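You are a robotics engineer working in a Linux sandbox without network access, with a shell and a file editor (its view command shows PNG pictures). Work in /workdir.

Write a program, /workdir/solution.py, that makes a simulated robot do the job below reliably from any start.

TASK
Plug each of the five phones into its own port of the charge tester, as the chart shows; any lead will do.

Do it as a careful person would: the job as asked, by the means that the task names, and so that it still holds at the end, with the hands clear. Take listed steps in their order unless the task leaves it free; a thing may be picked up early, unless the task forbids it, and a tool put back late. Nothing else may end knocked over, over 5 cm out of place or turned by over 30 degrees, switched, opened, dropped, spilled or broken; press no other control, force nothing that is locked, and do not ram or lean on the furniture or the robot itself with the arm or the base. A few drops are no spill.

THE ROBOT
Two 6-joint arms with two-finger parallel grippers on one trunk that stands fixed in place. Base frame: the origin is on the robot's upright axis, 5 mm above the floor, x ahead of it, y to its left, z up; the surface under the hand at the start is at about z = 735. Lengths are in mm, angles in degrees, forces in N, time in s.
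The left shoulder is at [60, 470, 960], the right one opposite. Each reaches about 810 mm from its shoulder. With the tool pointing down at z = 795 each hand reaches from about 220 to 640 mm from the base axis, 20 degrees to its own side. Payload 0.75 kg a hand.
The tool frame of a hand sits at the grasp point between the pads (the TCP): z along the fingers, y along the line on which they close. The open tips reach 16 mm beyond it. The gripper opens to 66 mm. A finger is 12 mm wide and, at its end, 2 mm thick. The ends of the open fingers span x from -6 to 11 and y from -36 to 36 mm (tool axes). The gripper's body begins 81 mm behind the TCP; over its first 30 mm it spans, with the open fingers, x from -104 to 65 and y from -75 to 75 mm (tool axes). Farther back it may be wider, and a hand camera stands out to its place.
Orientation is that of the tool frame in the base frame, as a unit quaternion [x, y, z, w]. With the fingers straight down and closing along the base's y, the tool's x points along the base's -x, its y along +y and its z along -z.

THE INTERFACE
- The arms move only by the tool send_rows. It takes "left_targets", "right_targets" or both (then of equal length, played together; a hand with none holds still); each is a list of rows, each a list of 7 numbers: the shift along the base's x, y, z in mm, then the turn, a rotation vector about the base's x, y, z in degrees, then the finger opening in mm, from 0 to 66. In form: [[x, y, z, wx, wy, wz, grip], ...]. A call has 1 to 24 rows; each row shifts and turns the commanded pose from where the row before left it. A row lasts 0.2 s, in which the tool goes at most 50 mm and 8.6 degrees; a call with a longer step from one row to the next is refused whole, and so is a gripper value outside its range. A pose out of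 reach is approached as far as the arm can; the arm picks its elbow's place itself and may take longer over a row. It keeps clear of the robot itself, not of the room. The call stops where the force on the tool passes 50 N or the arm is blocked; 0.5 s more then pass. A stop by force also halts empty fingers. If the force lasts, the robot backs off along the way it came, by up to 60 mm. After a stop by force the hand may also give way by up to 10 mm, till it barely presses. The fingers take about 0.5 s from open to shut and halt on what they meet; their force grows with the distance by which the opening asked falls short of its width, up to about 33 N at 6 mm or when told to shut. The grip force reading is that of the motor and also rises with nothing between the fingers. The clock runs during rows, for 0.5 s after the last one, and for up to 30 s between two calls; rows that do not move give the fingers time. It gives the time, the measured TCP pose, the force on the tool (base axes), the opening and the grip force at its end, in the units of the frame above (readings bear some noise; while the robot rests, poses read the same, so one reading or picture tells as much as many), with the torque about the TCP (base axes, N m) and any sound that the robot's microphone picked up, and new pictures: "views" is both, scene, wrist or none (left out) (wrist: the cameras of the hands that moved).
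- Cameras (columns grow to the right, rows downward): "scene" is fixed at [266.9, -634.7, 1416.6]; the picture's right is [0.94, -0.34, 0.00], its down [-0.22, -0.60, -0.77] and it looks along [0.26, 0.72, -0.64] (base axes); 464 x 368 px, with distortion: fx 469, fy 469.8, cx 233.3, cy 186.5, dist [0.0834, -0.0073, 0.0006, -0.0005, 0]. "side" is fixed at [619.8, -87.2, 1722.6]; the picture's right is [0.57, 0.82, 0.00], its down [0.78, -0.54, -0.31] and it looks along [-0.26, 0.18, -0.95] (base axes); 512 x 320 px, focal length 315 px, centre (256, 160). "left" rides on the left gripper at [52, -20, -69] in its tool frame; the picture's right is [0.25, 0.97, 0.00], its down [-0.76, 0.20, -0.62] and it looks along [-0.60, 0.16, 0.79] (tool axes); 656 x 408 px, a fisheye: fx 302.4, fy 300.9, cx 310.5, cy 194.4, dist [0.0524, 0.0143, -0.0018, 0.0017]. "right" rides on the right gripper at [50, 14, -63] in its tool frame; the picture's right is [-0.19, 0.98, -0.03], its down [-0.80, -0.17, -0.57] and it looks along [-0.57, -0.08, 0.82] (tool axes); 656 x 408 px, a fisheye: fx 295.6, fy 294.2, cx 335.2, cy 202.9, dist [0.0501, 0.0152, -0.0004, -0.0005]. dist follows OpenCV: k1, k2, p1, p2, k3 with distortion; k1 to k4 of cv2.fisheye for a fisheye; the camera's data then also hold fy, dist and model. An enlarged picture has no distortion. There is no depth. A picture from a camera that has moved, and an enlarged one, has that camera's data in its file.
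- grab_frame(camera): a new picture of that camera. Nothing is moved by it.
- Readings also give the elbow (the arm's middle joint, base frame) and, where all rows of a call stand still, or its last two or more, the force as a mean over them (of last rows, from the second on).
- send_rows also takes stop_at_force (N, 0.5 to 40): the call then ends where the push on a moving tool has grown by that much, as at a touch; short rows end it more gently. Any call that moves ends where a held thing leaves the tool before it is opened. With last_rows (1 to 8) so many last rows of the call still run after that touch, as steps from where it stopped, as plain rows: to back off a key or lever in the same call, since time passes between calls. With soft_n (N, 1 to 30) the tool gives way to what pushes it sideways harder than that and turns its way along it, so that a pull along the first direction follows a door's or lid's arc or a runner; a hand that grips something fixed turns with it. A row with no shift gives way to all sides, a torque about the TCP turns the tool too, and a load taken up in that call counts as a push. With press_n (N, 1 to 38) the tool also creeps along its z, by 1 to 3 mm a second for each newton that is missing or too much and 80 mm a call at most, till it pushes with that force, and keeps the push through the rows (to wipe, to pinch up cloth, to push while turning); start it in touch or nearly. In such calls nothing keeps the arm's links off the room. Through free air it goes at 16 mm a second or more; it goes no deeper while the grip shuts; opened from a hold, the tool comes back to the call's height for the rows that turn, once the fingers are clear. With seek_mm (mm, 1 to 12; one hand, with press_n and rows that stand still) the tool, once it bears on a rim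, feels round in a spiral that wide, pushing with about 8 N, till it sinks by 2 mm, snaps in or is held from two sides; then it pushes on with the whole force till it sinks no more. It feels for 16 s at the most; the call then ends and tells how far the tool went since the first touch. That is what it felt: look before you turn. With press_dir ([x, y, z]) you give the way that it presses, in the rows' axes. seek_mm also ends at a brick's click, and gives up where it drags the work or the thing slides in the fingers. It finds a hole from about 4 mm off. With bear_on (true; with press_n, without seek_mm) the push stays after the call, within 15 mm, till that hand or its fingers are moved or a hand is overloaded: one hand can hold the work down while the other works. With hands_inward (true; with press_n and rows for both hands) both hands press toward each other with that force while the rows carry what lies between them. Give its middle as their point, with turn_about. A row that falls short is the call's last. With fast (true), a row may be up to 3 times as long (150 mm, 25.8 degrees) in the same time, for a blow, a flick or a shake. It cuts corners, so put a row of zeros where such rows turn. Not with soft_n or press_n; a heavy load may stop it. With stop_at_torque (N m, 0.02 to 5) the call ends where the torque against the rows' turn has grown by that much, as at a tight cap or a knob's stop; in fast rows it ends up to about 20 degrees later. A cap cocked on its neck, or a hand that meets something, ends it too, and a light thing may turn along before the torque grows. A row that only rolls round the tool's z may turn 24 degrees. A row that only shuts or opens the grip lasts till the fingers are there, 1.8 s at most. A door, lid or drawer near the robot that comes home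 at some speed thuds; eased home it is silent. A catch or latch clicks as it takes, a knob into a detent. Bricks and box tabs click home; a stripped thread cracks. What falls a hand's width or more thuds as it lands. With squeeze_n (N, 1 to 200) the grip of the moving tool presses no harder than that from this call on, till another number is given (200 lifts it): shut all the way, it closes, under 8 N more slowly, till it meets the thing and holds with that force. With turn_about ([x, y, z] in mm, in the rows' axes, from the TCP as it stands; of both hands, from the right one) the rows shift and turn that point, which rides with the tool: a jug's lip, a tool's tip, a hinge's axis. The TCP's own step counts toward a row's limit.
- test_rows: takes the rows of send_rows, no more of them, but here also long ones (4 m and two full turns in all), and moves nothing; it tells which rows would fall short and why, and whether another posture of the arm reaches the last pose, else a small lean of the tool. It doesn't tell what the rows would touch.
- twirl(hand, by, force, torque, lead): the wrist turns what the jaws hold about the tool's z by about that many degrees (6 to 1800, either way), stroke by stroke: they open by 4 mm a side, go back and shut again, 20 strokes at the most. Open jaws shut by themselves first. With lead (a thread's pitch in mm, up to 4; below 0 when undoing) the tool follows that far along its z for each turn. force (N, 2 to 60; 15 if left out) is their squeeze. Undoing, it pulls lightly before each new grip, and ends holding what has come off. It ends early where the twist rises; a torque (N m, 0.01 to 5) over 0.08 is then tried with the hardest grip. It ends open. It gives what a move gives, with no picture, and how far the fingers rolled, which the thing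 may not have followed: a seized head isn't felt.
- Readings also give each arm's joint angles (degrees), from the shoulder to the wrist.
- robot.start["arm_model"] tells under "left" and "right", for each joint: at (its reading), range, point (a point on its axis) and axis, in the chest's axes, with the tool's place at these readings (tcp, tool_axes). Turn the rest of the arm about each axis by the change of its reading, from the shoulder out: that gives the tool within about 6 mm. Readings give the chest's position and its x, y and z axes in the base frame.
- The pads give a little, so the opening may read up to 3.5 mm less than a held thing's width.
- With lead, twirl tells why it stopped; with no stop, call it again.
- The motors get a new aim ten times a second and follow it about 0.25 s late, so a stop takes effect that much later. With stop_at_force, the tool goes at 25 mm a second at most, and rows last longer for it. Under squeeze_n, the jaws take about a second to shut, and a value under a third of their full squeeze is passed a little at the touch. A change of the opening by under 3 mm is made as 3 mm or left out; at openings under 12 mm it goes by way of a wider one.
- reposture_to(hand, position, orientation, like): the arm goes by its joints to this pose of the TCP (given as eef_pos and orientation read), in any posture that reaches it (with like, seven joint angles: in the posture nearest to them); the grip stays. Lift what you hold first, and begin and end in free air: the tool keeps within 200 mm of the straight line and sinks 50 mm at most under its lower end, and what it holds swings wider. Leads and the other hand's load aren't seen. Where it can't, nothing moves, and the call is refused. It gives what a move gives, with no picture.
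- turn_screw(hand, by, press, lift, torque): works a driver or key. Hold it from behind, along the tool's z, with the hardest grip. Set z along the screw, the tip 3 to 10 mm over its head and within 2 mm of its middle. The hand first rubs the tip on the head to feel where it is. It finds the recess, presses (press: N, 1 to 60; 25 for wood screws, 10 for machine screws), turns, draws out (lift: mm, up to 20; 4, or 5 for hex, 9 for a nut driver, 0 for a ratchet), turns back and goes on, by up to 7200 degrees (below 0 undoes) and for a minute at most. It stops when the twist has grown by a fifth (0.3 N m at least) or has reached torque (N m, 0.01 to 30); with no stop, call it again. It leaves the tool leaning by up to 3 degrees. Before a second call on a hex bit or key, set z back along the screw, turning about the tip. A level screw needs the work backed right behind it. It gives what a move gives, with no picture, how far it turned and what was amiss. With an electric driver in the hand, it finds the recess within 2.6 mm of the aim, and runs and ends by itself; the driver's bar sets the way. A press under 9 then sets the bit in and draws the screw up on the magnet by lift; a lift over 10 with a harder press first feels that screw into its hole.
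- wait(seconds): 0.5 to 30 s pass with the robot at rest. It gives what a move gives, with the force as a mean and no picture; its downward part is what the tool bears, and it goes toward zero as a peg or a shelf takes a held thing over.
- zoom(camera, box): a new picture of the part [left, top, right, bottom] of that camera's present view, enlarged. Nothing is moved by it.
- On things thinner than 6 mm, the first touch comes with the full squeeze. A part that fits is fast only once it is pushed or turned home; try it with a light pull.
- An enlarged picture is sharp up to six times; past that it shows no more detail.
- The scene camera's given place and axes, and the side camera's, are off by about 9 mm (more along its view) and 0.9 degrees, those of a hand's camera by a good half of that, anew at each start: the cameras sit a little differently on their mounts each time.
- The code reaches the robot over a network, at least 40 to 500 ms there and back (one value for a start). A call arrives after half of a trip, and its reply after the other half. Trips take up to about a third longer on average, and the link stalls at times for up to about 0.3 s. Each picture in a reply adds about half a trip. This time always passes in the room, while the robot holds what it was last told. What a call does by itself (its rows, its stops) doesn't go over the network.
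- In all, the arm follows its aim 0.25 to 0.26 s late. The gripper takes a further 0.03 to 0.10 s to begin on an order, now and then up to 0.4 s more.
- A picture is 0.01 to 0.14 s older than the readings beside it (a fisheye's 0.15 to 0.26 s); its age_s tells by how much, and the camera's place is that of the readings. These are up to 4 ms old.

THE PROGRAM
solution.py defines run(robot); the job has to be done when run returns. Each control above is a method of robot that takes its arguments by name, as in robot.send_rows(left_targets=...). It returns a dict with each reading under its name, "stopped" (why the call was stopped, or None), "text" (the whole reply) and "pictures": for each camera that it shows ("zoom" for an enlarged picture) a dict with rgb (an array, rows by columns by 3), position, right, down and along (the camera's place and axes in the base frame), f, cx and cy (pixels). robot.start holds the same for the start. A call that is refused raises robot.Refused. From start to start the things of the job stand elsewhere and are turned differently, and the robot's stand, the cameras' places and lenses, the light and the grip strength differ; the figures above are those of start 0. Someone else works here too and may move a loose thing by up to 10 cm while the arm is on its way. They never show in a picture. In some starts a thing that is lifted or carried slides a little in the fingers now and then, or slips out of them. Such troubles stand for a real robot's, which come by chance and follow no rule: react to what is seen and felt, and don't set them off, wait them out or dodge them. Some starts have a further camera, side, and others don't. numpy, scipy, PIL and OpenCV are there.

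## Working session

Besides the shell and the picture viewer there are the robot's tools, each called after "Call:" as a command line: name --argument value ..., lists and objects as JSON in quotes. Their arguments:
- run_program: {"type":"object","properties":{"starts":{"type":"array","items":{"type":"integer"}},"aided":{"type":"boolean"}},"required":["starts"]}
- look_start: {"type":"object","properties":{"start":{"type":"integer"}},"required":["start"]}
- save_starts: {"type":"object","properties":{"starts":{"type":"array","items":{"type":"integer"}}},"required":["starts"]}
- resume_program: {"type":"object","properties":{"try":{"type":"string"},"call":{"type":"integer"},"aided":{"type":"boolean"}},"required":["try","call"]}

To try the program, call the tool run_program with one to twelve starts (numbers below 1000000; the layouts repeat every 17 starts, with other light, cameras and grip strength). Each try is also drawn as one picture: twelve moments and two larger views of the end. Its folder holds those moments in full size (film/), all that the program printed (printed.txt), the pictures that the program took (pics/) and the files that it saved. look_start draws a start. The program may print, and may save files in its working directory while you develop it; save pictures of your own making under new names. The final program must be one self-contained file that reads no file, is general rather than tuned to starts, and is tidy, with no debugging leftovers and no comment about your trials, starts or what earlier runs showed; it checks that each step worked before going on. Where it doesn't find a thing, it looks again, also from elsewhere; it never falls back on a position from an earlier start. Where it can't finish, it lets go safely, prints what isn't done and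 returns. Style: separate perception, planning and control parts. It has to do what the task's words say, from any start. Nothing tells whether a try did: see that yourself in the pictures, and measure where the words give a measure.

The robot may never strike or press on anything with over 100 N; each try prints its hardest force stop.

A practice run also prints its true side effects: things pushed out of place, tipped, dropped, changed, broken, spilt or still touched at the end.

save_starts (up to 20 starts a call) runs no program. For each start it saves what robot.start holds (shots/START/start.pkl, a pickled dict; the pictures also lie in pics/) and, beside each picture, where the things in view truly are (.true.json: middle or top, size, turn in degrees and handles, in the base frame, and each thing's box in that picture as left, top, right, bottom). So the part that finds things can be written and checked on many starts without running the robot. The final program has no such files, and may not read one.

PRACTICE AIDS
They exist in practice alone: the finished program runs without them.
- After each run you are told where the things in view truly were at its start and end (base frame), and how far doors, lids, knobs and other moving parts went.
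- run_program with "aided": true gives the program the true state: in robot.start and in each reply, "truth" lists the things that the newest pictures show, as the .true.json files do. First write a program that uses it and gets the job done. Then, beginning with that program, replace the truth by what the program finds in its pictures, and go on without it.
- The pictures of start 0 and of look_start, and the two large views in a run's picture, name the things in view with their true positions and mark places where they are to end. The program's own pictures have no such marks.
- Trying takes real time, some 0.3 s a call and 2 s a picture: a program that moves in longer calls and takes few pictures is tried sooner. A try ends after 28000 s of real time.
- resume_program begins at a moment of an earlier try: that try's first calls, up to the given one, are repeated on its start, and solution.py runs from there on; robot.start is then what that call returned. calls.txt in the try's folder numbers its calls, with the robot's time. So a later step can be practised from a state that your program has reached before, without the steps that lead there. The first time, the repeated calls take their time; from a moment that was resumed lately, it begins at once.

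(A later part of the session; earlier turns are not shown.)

View /workdir/tmp/m.png

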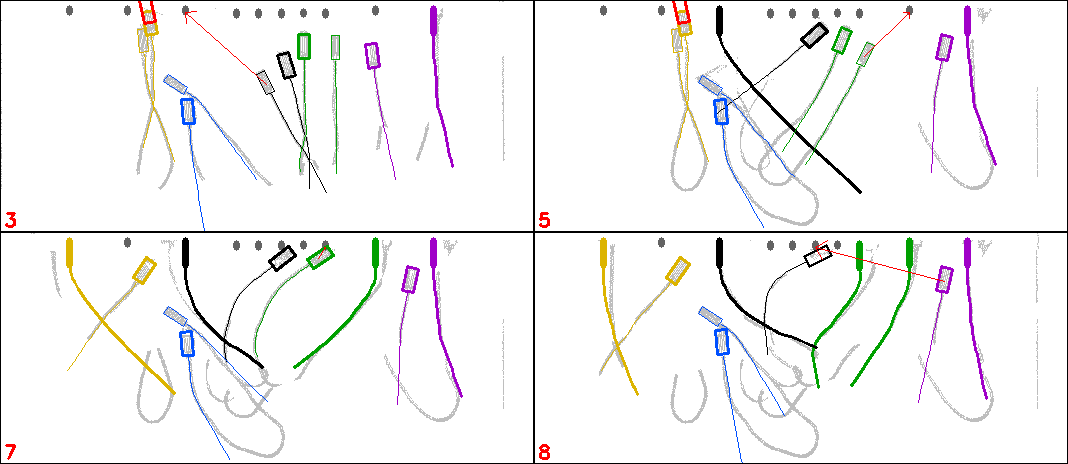

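```bash
cd /workdir && ls src tmp dev && wc -l src/*.py && cat mk.sh
```

```text
dev:
base.py
ctl.py
debug.py
e10.py
e11.py
e12.py
e13.py
e14.py
e15.py
e16.py
e2.py
e3.py
e4.py
e5.py
e6.py
e7.py
e8.py
e9.py
kin.py

src:
a_geometry.py
b_vision.py
c_model.py
d_find.py
e_plan.py
f_arm.py
g_survey.py
h_handle.py
i_job.py
z_run.py

tmp:
a.png
a.py
a.txt
b.png
b.txt
brief.sh
crop.py
data
dl.py
drag.npy
ed.py
feat.pkl
feat.py
fing.py
fing2.py
fits.py
lib.py
lr.py
lying.pkl
m.png
m1.png
m2.png
missed.py
mkdata.py
mkresume.py
mont.py
moves.pkl
moves2.pkl
o.txt
o1
o1.txt
o2
o2.txt
odd.pkl
oddfit.pkl
p1.py
p10.py
p11.py
p12.py
p13.py
p14.py
p15.py
p16.py
p17.py
p18.py
p19.py
p2.py
p3.py
p4.py
p5.py
p6.py
p7.py
p8.py
p9.py
presses.py
res
rig_009_start0.pkl
rig_009_start20.pkl
rig_009_start26.pkl
rig_011_start39.pkl
rig_011_start42.pkl
rows.pkl
scene0.png
scene1.png
scene2.png
sel.pkl
selold.pkl
shape.py
sim.py
sol.py
steps.py
stops.py
sub.py
t1.py
t10.py
t100.py
t101.py
t102.py
t103.py
t104.py
t11.py
t12.py
t13.py
t14.py
t15.py
t16.py
t17.py
t18.py
t2.py
t20.py
t21.py
t22.py
t23.py
t24.py
t25.py
t26.py
t27.py
t28.py
t29.py
t3.py
t30.py
t31.py
t32.py
t33.py
t34.py
t35.py
t36.py
t4.py
t40.py
t41.py
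t42.py
t43.py
t44.py
t45.py
t46.py
t47.py
t48.py
t49.py
t5.py
t50.py
t51.py
t52.py
t53.py
t54.py
t55.py
t56.py
t57.py
t6.py
t60.py
t61.py
t62.py
t63.py
t64.py
t65.py
t66.py
t67.py
t68.py
t7.py
t70.py
t71.py
t72.py
t73.py
t74.py
t75.py
t8.py
t80.py
t81.py
t82.py
t83.py
t84.py
t85.py
t86.py
t9.py
t90.py
t91.py
t92.py
t93.py
t94.py
t95.py
t96.py
t97.py
t98.py
t99.py
trail.py
views.py
where.py
why.py
z.png
   175 src/a_geometry.py
   275 src/b_vision.py
   219 src/c_model.py
   508 src/d_find.py
   422 src/e_plan.py
   180 src/f_arm.py
   129 src/g_survey.py
   264 src/h_handle.py
   168 src/i_job.py
    15 src/z_run.py
  2355 total
#!/bin/bash
cd /workdir
if [ -z "$1" ]; then cat src/[a-z]_*.py > solution.py; else cat src/[a-y]_*.py dev/debug.py dev/$1.py > solution.py; fi
python3 -m py_compile solution.py && wc -l solution.py
```

```bash
cd /workdir && cat src/d_find.py
```

```text
# ======================================================================================================================
# Perception: finding things
# ======================================================================================================================

TABLE_GUESS = 737
PHONE_SOCKET_HEIGHT = 39.5
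CORD_STEP = 8
SURE = 0.39
ODD_TILTS = ((0, 28, 0), (0, 48, 0), (50, 0, 0), (-50, 0, 0), (90, 0, 0))


def in_sight(view, points, margin=0):
    to_tool = inverse(view.tool)
    hidden = Fingers(view.opening - 2 * margin).hide(apply(to_tool, view.eye), apply(to_tool, points))
    return view.shows(points) & ~hidden


class BehindFingers:
    """A shape, less what the fingers hide of it. What lies beyond the picture's edge counts a little against it."""

    def __init__(self, shape, frame, view):
        self.shape, self.frame, self.view = shape, frame, view

    def outline(self, eye):
        points, tangents, weights = self.shape.outline(eye)
        placed = apply(self.frame, points)
        shares = np.select([in_sight(self.view, placed), self.view.shows(placed)], [1, 0.01], 0.2)
        return points, tangents, weights * shares


def find_fingers(views):
    """Where the fingers are seen, in the frame in which the tool is thought to be."""
    sights = [(view, Fingers(view.opening)) for view in views]
    for view in views:
        view.camera = inverse(view.tool) @ view.camera
    rough = align(sights, np.eye(4), [5, 5, 5, 0, 0, 0, 0], count=500)
    return align(sights, rough.frame, [0.5, 0.5, 0.5, 0.7, 0.7, 0.7, 0])


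def find_rims(view, kind, height, headings):
    fits = [align([(view, kind.rim)], frame, [1, 1, 0, 0, 0, 7, 0.07], count=80)
            for frame in scan(view, kind.rim, height, headings, tiles=5, most=20)]
    return [fit for fit in fits if fit.quality > 0.42]


def find_ports(views):
    """Five evenly spaced rims in a row, from left to right, each as (view, place); None if there are none."""
    found = [(view, fit.place) for view in views
             for fit in find_rims(view, WIDE, TABLE_GUESS + Rig.PORT_HEIGHT, [-20, -7, 7, 20])]
    places = np.array([place for _, place in found])
    best, least = None, 7
    for first, last in itertools.permutations(places, 2):
        length = np.linalg.norm(first - last)
        if 3.2 < length / Rig.PORT_PITCH < 5 and first[1] - last[1] > 0.75 * length:
            gaps = np.linalg.norm(np.linspace(first, last, 5)[:, None] - places, axis=2)
            if gaps.min(1).sum() < least:
                best, least = [found[index] for index in gaps.argmin(1)], gaps.min(1).sum()
    return best


def case_colour(view, frame):
    return np.median(view.colours(apply(frame, grid((0,), (-18, -14, -10, 10, 14, 18), (-2, 0, 2)))), 0)


def find_phones(view, rig):
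    """The sockets of phones that lie in line with the ports, each as (place, colour of the case)."""
    found = []
    for fit in find_rims(view, SLIM, rig.table + PHONE_SOCKET_HEIGHT, [heading_of(rig.frame)]):
        behind, across, _ = apply(inverse(rig.frame), fit.place)
        case = case_colour(view, fit.frame)
        mouth = np.median(view.colours(apply(fit.frame, grid((0,), (-3, -1, 1, 3), (-0.7, 0, 0.7)))), 0)
        if abs(behind) < 22 and abs(across) > 100 and case.max() > 1.25 * mouth.max() + 8:
            found.append((fit.place, case))
    return found


def find_socket(view, socket, scale, spread, least=0.7):
    """The fit of a socket near its expected place, or None where too little of it shows."""
    if in_sight(view, apply(socket.frame, socket.kind.rim.lines[0] * 1.2)).mean() < least:
        return None
    shape = BehindFingers(socket.kind.rim, socket.frame, view)
    fit = align([(view, shape)], socket.frame, [0, spread, spread, 0.7, 0, 0, 0.02], scale, count=400)
    return fit if fit.quality > 0.47 else None


def is_empty(view, socket, scale):
    fit = find_socket(view, socket, scale, 2.5)
    return fit is not None and fit.quality > 0.55


def find_slide(view, socket, scale):
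    """How far a phone with an empty socket has slid along its rack."""
    slides, sights = np.arange(-65, 6, 2.5), [(view, socket.kind.rim)]
    fits = [align(sights, socket.frame @ pose((slide, 0, 0)), [1, 1.2, 0, 0, 0, 1, 0], scale, count=60)
            for slide in slides]
    merits = [fit.quality + 0.06 * (abs(slide) < 3) for fit, slide in zip(fits, slides)]
    slide = apply(inverse(socket.frame), fits[np.argmax(merits)].place)[0]
    return slide if max(merits) > 0.45 and slide < -3 else 0


def chroma(colour):
    """Hue and saturation as a point in a plane."""
    hue, saturation, _ = cv2.cvtColor(np.float32([[colour]]), cv2.COLOR_RGB2HSV)[0, 0]
    return saturation * np.array([np.cos(np.radians(hue)), np.sin(np.radians(hue))])


def read_chart(view):
    """The colours of the chart's column of five swatches, from the top down; None if it doesn't show."""
    plain = (np.linalg.norm(view.edges(1), axis=2) < 0.25).astype(np.uint8)
    _, labels, stats, middles = cv2.connectedComponentsWithStats(plain, connectivity=4)
    patches = []
    for label in np.flatnonzero((stats[:, 4] > 150) & (stats[:, 4] < 9000)):
        sides = sorted(cv2.minAreaRect(np.argwhere(labels == label))[1])
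        if stats[label, 4] > 0.78 * sides[0] * sides[1] and 1.4 * sides[0] < sides[1] < 4.5 * sides[0]:
            patches.append(label)
    down = -unit(view.camera[2, :2])
    best, least = None, 0.1
    for top, bottom in itertools.permutations(patches, 2):
        span = middles[bottom] - middles[top]
        if unit(span) @ down > 0.8:
            gaps = np.linalg.norm(np.linspace(middles[top], middles[bottom], 5)[:, None] - middles[patches], axis=2)
            column = np.array(patches)[gaps.argmin(1)]
            unevenness = gaps.min(1).max() / np.linalg.norm(span)
            if unevenness < least and stats[column, 4].max() < 2.2 * stats[column, 4].min():
                colours = [np.median(view.rgb[labels == label], 0) for label in column]
                if min(np.linalg.norm(chroma(a) - chroma(b)) for a, b in itertools.combinations(colours, 2)) > 0.1:
                    best, least = colours, unevenness
    return best


def match_colours(swatches, cases):
    """For each swatch, the index of the phone of that colour."""
    costs = [[np.sum((chroma(swatch) - chroma(case)) ** 2) for case in cases] for swatch in swatches]
    return linear_sum_assignment(costs)[1]


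@dataclass(eq=False)
class Plug:
    """A loose plug, as found in a view from above or as measured in two.

    Its marks are the spots near it and its cord where something else lies, in its flat frame.
    """
    kind: Kind
    colour: str
    frame: np.ndarray
    scale: float
    table: float = 0
    merit: float = 0
    view: View = None
    measured: bool = False
    cord: np.ndarray = None
    marks: np.ndarray = None

    @property
    def place(self):
        return self.frame[:3, 3]

    @property
    def half(self):
        return self.kind.plug.half * self.scale

    @property
    def flat(self):
        """The pose that it would have if it lay flat on the table."""
        return level((*self.place[:2], self.table + self.half[2]), heading_of(self.frame))

    @property
    def perched(self):
        """Whether it, or its cord, rests on other cords."""
        clearance = self.place[2] - self.table - np.abs(self.frame[2, 1:3]) @ self.half[1:]
        return clearance > 3 or abs(self.frame[2, 0]) > 0.17

    @property
    def on_edge(self):
        return abs(self.frame[2, 1]) > 0.9

    @property
    def corners(self):
        x, y, z = self.half
        return apply(self.frame, grid((-x - 5, 0, x + 5), (-y, y), (z,)))

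    @property
    def footprint(self):
        x, y, _ = self.half
        return apply(self.frame, grid(np.arange(-x, x + 6), np.linspace(-y, y, 14), (0,)))

    @property
    def pivot(self):
        """The place on the cord round which the plug swings when it is moved."""
        return self.cord[np.linalg.norm(self.cord - self.place, axis=1).argmax()]

    def overlaps(self, other):
        """Whether another plug lies on the line along which this one was seen."""
        return np.linalg.norm(np.cross(other.place - self.place, unit(self.place - self.view.eye))) < 11

    def repeats(self, others):
        return any(self.kind is other.kind and self.overlaps(other) for other in others)

    def off_cord(self, points):
        spine = np.vstack([self.place, self.cord])[:, :2]
        return KDTree(np.linspace(spine[:-1], spine[1:], 8).reshape(-1, 2)).query(points[:, :2])[0]

    def __str__(self):
        return f"{self.colour} {self.kind.name} plug"


def table_colour(view, place):
    spots = grid(np.arange(-35, 36, 5), np.arange(-35, 36, 5), (-4,)) + place
    colours = view.colours(spots)[view.shows(spots)]
    return np.median(colours[colours.sum(1) >= np.percentile(colours.sum(1), 40)], 0)


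def colour_names(colours, table):
    hue, saturation, value = cv2.cvtColor(np.float32([colours / (table + 1)]), cv2.COLOR_RGB2HSV)[0].T
    hues = np.array(("red", "orange", "yellow", "green", "blue", "purple", "pink", "red"))
    return np.where((saturation < 0.25) | (saturation * value < 0.14), np.where(value < 0.63, "black", "white"),
                    hues[np.searchsorted((12, 40, 75, 202, 242, 305, 345), hue)])


def follow_cord(view, start, heights):
    """Points along the cord that leaves a sleeve's end backwards, at given heights, and how clearly it shows."""
    own = np.median(view.colours(apply(start, grid(np.arange(-4, 8), (-0.5, 0.5), (0,)))), 0)
    tolerance = 0.45 * np.linalg.norm(table_colour(view, start[:3, 3]) - own) + 22
    turns = np.array([-32, -21, -12, -5, 0, 5, 12, 21, 32])
    paths, headings, merits = start[None, None, :3, 3], np.array([heading_of(start) + 180]), np.zeros(1)
    for height in heights:
        paths, merits = np.repeat(paths, len(turns), 0), np.add.outer(merits, -(turns / 60) ** 2).ravel()
        headings = np.add.outer(headings, turns).ravel()
        along, across, _ = rotation(np.outer(headings, (0, 0, 1)))[:, None].transpose(3, 0, 1, 2)
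        pieces = paths[:, -1:] * (1, 1, 0) + (0, 0, height) + along * np.linspace(2, CORD_STEP, 4)[:, None]
        normals = -doubled(unit(view.project(pieces[:, -1]) - view.project(pieces[:, 0])))[:, None]
        rims = [(sample(view.edges(2), view.project(pieces + across * side)) * normals).sum(2) for side in (1.8, -1.8)]
        sameness = np.exp(-np.sum((view.colours(pieces) - own) ** 2, 2) / tolerance ** 2)
        gains = np.where(view.shows(pieces, 6), sameness * (0.1 + 2 * np.minimum(*rims).clip(0)),
                         merits[:, None] / paths.shape[1])
        merits = merits + gains.mean(1)
        best = np.argsort(-merits)
        _, distinct = np.unique(np.c_[pieces[best, -1] // 1.5, headings[best] // 10], axis=0, return_index=True)
        best = best[np.sort(distinct)[:150]]
        paths, headings, merits = np.concatenate([paths, pieces[:, -1:]], 1)[best], headings[best], merits[best]
    return paths[0], merits[0] / len(heights)


def sag(lengths):
    """How high a cord hangs above the table at so many mm from a plug that is plugged in."""
    part = np.clip(lengths / 150, 0, 1)
    return 2 + 39 * (1 - part) ** 3 * (1 + 3 * part)


def plug_colour(view, rig, kind, frame):
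    """The colour of a loose plug, and how much of it has that colour.

    The sleeve counts for more than the top, which may mirror the light. Cords may hang over either, and white may be
    the table's.
    """
    x, y, z = kind.plug.half * rig.scale(kind)
    spots = np.vstack([grid(np.linspace(3 - x, x - 3, 5), np.linspace(2 - y, y - 2, 4), (z / 3,)),
                       grid(-x - np.linspace(1, 8, 9), (-1, 0, 1), (1,))])
    names = colour_names(sample(view.smooth, view.project(apply(frame, spots))), table_colour(view, frame[:3, 3]))
    shares = {str(name): np.mean(names == name) * (not rig.holds(name, kind)) for name in np.unique(names)}
    colour = max(shares, key=shares.get)
    return colour, shares[colour] * (1 if colour == "white" else 1.4)


def likeness(view, shape, fit):
    """How like a plug a fit looks. A shadow lacks its contrast, a cord its second flank, and two cords its back."""
    points, pixels, normals, weights = view.trace(shape, fit.frame, fit.scale)
    eye, x = apply(inverse(fit.frame), view.eye), points[:, 0]
    one, other = (sample(view.smooth, pixels + normals * side * view.focal / np.linalg.norm(eye)) for side in (1, -1))
    contrast = (4 * np.abs(one - other) / (np.maximum(one, other) + 10)).max(1).clip(max=1) @ weights
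    edges = (sample(view.edges(1), pixels) * doubled(normals)).sum(1)
    sides = np.sign(points @ (0, eye[2], -eye[1])) * (np.abs(x) < shape.half[0] - shape.ROUNDING)
    left, right, back = (edges[part] @ weights[part] / (weights[part].sum() + 1e-6)
                         for part in (sides > 0, sides < 0, (sides == 0) & (x < 0) & (x >= -shape.half[0])))
    return 0.5 * fit.quality + 0.4 * contrast + 0.2 * min(left, right) + 0.15 * back - 0.2


def judge_plug(view, rig, kind, guess, spread, doubt):
    """The plug that fits best near a guess."""
    fit = align([(view, PlainTopped(kind.plug))], guess, spread, rig.scale(kind), count=100)
    colour, share = plug_colour(view, rig, kind, fit.frame)
    doubt += np.interp(share, (0.15, 0.35, 0.8), (0.5, 0.08, 0)) + 0.025 * (kind is SLIM) + 0.025 * (colour == "white")
    return Plug(kind, colour, fit.frame, rig.scale(kind), rig.table, likeness(view, kind.plug, fit) - doubt, view)


def find_candidates(view, rig, known, kind, turn=(0, 0, 0)):
    """All that looks like a loose plug of one kind at one tilt. Known plugs are looked for with care."""
    scale, tilt, odd = rig.scale(kind), pose(turn=turn), any(turn)
    height = rig.table + kind.plug.height(tilt) * scale

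    def shows(frame):
        return not rig.covers(frame[:3, 3]) and in_sight(view, Plug(kind, "", frame, scale).corners).all()

    def may_be_loose(frame):
        return shows(frame) and plug_colour(view, rig, kind, frame)[1] > 0.25

    frames = filter(may_be_loose, scan(view, kind.plug, height, range(-180, 180, 10), scale, 4, 400, tilt))
    former = [level((*plug.place[:2], height), heading_of(plug.frame)) @ tilt for plug in known if plug.kind is kind]
    guesses = [(frame, 1.5) for frame in itertools.islice(frames, 32)] + [(frame, 3) for frame in filter(shows, former)]
    sideways = np.abs(tilt[1, 1:3])
    return [judge_plug(view, rig, kind, frame, [spread, *spread * sideways, 12 * odd, 7 * odd, 6, 0.015], 0.12 * odd)
            for frame, spread in guesses]


def find_plugs(view, rig, known, missing):
    """The loose plugs in a view, each as both kinds if that is in doubt. Missing kinds are sought at odd tilts too."""
    candidates = [replace(judge_plug(view, rig, plug.kind, plug.frame, [1, 1, 0, 1, 1, 1, 0], -0.07), measured=True)
                  for plug in known if plug.measured and in_sight(view, plug.corners).all()]
    for sought in [(WIDE,), (SLIM,), *itertools.product(missing, ODD_TILTS)]:
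        candidates += find_candidates(view, rig, known, *sought)
    plugs = []
    for plug in sorted(candidates, key=lambda plug: -plug.merit):
        least = max([0.26] + [other.merit - 0.1 for other in candidates if other.overlaps(plug)])
        if plug.merit > least and not plug.repeats(plugs):
            spine = view.project(apply(plug.frame, [(-plug.half[0] - 8, 0, 0), (0, 0, 0)]))
            neck, middle = view.on_level(spine, rig.table + 4)
            plug.cord, merit = follow_cord(view, level(neck, bearing(middle - neck)), [rig.table + 2.5] * 20)
            plug.merit += 0.25 * min(merit - 0.8, 0.15)
            plugs += [plug] * int(plug.merit > 0.28)
    return plugs


def find_marks(view, rig):
    """The spots of the table at which something narrow lies, and for each how far it may be a shadow's fringe."""
    shrink = 1.5 * np.linalg.norm(view.on_level(view.centre, rig.table) - view.eye) / view.focal
    small = cv2.resize(view.rgb, None, fx=shrink, fy=shrink, interpolation=cv2.INTER_AREA)
    image = cv2.GaussianBlur(small, (0, 0), 0.7)
    broad, thin = (cv2.getStructuringElement(cv2.MORPH_ELLIPSE, (n, n)) for n in (35, 11))
    ground = cv2.medianBlur(image.astype(np.uint8), 75) + np.float32(1)
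    share = image / np.minimum(cv2.morphologyEx(image, cv2.MORPH_CLOSE, broad) + 1, 1.1 * ground)
    grey = image.mean(2)
    contrast = cv2.morphologyEx(image / ground, cv2.MORPH_GRADIENT, np.ones((3, 3))).max(2)
    coloured = (share.min(2) < 0.72 * share.max(2)) & (np.ptp(share, axis=2) > 0.15) & (contrast > 0.2)
    bright = (grey > 1.07 * cv2.morphologyEx(grey, cv2.MORPH_OPEN, thin)) & (grey > 0.97 * ground.mean(2))
    plain = cv2.morphologyEx(np.uint8(bright | (share.max(2) < 0.52)), cv2.MORPH_OPEN, np.ones((2, 2)))
    mask = coloured | plain & (contrast > 0.07)
    _, labels, stats, _ = cv2.connectedComponentsWithStats(mask)
    rows, columns = np.nonzero(mask & (stats[labels, 4] > 60))
    spots = view.on_level(np.c_[columns, rows] / shrink - 0.5, rig.table + 2)
    keep = in_sight(view, spots, 1) & ~rig.covers(spots, 3)
    return spots[keep], np.where(coloured[rows, columns], 1.8, 3)[keep]


def foreign_marks(view, plug, marks, fringes):
    """The marks near a plug and its cord that are part of neither."""
    distances, to_plug = plug.off_cord(marks), inverse(plug.frame)
    near = (distances > 2.6 + fringes) & (distances < 32)
    eye, spots = (apply(to_plug, points) / plug.scale for points in (view.eye, marks[near]))
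    return marks[near][~np.any([part.hides(eye, spots, fringes[near]) for part in plug.kind.plug.parts], 0)]


class Bench:
    """What is known of the loose plugs and of all else that lies on the table."""

    def __init__(self, rig):
        self.rig, self.candidates, self.mistaken = rig, [], []
        self.marks, self.watched, self.hanging = np.zeros((0, 3)), [], {}

    def trace_hanging(self, view):
        for socket in self.hanging:
            if in_sight(view, apply(socket.frame, grid((-22, -36), (0,), (0,)))).all():
                heights = self.rig.table + sag(CORD_STEP * np.arange(1, 25))
                cord, merit = follow_cord(view, socket.frame @ pose((-31, 0, 0)), heights)
                if merit > 0.5 and view.shows(cord[:11]).all():
                    self.hanging[socket] = cord

    def missing_kinds(self):
        found = [plug.kind for plug in self.loose_plugs() if plug.merit > SURE and plug.frame[2, 2] > 0.95]
        return [kind for kind in (WIDE, SLIM)
                if found.count(kind) < sum(socket.kind is kind and not socket.lead for socket in self.rig.sockets)]

    def is_seated(self, plug):
        """Whether what seems to lie on the table is seen where a plug sits in a socket."""
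        rays = [unit(apply(socket.frame, (-13, 0, 0)) - plug.view.eye) for socket in self.hanging]
        return any(np.linalg.norm(np.cross(plug.place - plug.view.eye, ray)) < 10 + 7 * (socket.lead == plug.colour)
                   for socket, ray in zip(self.hanging, rays))

    def take_in(self, view, place, missing):
        """Bring all up to date from a view from above that is centred on a place."""
        plugs = [plug for plug in find_plugs(view, self.rig, self.candidates, missing) if not self.is_seated(plug)]
        marks, fringes = find_marks(view, self.rig)
        for plug in plugs:
            plug.merit -= 0.08 * sum(plug.repeats([other]) for other in self.mistaken)
        self.renew_candidates(view, place, plugs)
        sure = [plug for plug in self.loose_plugs() if plug.merit > SURE]
        for plug in plugs:
            others = [other.footprint for other in sure if not plug.overlaps(other)]
            plug.marks = apply(inverse(plug.flat), np.vstack([foreign_marks(view, plug, marks, fringes), *others]))
        self.marks = np.vstack([self.marks[~in_sight(view, self.marks)], marks[::4]]
                               + [plug.footprint[::2] for plug in sure if view.shows(plug.place)])
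        self.trace_hanging(view)

    def renew_candidates(self, view, place, plugs):
        """The middle of a view overrules what was known; elsewhere the better sighting counts."""
        central = [plug for plug in plugs if np.linalg.norm(plug.place - place) < 100]
        kept = [old for old in self.candidates
                if np.linalg.norm(old.place - place) > (100 if in_sight(view, old.corners).all() else 30)]
        self.candidates = []
        for plug in central + sorted(kept + plugs, key=lambda plug: -plug.merit):
            if plug.merit > 0.2 and not plug.repeats(self.candidates):
                self.candidates.append(plug)

    def is_fresh(self, place):
        """Whether a place was looked at from above since anything was last touched."""
        return any(np.linalg.norm((place - other)[:2]) < 50 for other in self.watched)

    def loose_plugs(self):
        """The likeliest candidates for the ends of each lead that are not plugged in."""
        plugs = []
        for colour in sorted({plug.colour for plug in self.candidates}):
            ends = [plug for plug in self.candidates if plug.colour == colour and not self.rig.holds(colour, plug.kind)]
            pairs = [(a, b) for a, b in itertools.combinations(ends, 2) if a.kind is not b.kind and not a.overlaps(b)]
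            choices = [(), *zip(ends), *pairs]
            plugs += max(choices, key=lambda choice: sum(max(end.merit - 0.25, 0.01) ** 2 for end in choice))
        return plugs


def fit_plug(views, plug, frame, spread):
    sights = [(view, BehindFingers(plug.kind.plug, frame, view)) for view in views]
    return align(sights, frame, spread, plug.scale)


def best_fit(views, plug, guesses):
    fits = [fit_plug(views, plug, guess, [2.5, 2.5, 3, 12, 9, 6, 0]) for guess in guesses]
    return max(fits, key=lambda fit: fit.quality)


def find_lying_plug(views, plug, spread, overhung):
    """A loose plug's pose in close views; None if it doesn't show.

    One that rests on cords is not where it was thought to be, but somewhere on the line along which it was seen.
    Cords that hang over it hide some of its edges and add false ones.
    """
    fit, clutter = fit_plug(views, plug, plug.frame, spread), 0.11 * (overhung and plug.merit > SURE)
    if fit.quality < 0.56:
        pixel, heading = plug.view.project(plug.place), heading_of(plug.frame)
        guesses = [level(plug.view.on_level(pixel, plug.flat[2, 3] + rise), heading) @ tilted(roll, pitch)
                   for rise, roll, pitch in grid((2, 9, 17, 25), (0, -35, 35, -75, 75), (0, -22, 22, 45))]
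        rough = best_fit([plug.view, views[-1]], plug, guesses)
        other = fit_plug(views, plug, rough.frame, [0.7, 0.7, 0.3, 1, 1, 1, 0])
        if other.quality > max(fit.quality + 0.04, 0.42 + clutter):
            fit = other
    if fit.quality > 0.35 - clutter:
        return fit.frame
    nudged = fit_plug(views[-1:], plug, plug.frame, [3, 3, 0.5, 6, 6, 6, 0])
    return nudged.frame if nudged.quality > 0.42 else None


def find_held_plug(view, plug, hold):
    """A held plug's pose in the tool's frame, near the one that it had; None if it doesn't show."""
    best, most = None, 0.38
    for ahead, pitch in ((0, 0), (0, -9), (0, 9), (4, 0), (-4, 0), (0, -20), (0, 20)):
        guess = view.tool @ hold @ pose((ahead, 0, 0), (0, pitch, 0))
        fit = fit_plug([view], plug, guess, [1.2, 0.3, 0.8 if ahead or pitch else 0.35, 0.8, 2.5, 0.8, 0])
        merit = fit.quality - 0.015 * np.sqrt(np.linalg.norm(difference(fit.frame, view.tool @ hold)))
        if merit > most:
            best, most = inverse(view.tool) @ fit.frame, merit
        if most > 0.55:
            break
    return best


class Noseless:
    """The shape of a plug that is plugged in."""

    def __init__(self, shape):
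        self.shape = shape

    def outline(self, eye):
        outline = self.shape.outline(eye)
        return tuple(part[outline[0][:, 0] < self.shape.half[0] + 0.2] for part in outline)


def find_seated_plug(view, socket, scale):
    """The pose of the front of a plug's body in the frame of its socket, or None if the socket is empty."""
    front = pose((socket.kind.plug.half[0] * scale, 0, 0))
    best, most = None, 0.33
    for out, turn, droop in ((0, 0, 0), (4, 0, 4), (4, 12, 4), (4, -12, 4)):
        guess = socket.frame @ pose((-out, 0, 0), (0, -droop, turn)) @ inverse(front)
        spread = [2, 1, 0.5, 1, 2, 4, 0.005] if out else [1.5, 0.8, 0.25, 1, 1, 1, 0.005]
        fit = align([(view, Noseless(socket.kind.plug))], guess, spread, scale)
        merit = fit.quality - 0.05 * (out > 0)
        if merit > most:
            best, most = inverse(socket.frame) @ fit.frame @ front, merit
    return best


def find_stray_plug(views, socket, scale):
    """The same for a plug that hangs twisted in the mouth, or has dragged its phone out, perhaps until that tipped."""
    plug = Plug(socket.kind, socket.lead, socket.frame, scale)
    front = pose((plug.half[0], 0, 0))
    ways = [(0, 0, pitch) for pitch in (-6, -24, -42, 18)] + [(6, 0, -6)]
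    if socket.kind is SLIM:
        ways += [(slide, slide / 20, -6) for slide in range(12, 70, 6)] + [*grid(range(48, 110, 6), (26,), (-17,))]
    guesses = [socket.frame @ level((-slide, 0, -drop), turn) @ tilted(roll, pitch) @ pose((-4, 0, 0))
               for (slide, drop, pitch), turn, roll in itertools.product(ways, (0, -18, 18), (0, -45, 45))]
    fit = best_fit(views, plug, guesses @ inverse(front))
    return inverse(socket.frame) @ fit.frame @ front if fit.quality > 0.42 else None


def is_home(seat, presses):
    """Whether a plug sits deep and straight. The more it has been pressed home, the less is left to the eye."""
    if seat is None:
        return False
    depth, _, _, _, pitch, turn = difference(seat, LEVEL)
    return depth > -0.8 - 0.5 * min(presses, 3) and abs(turn) < 5.5 + presses and abs(pitch) < 3 + presses / 2
```

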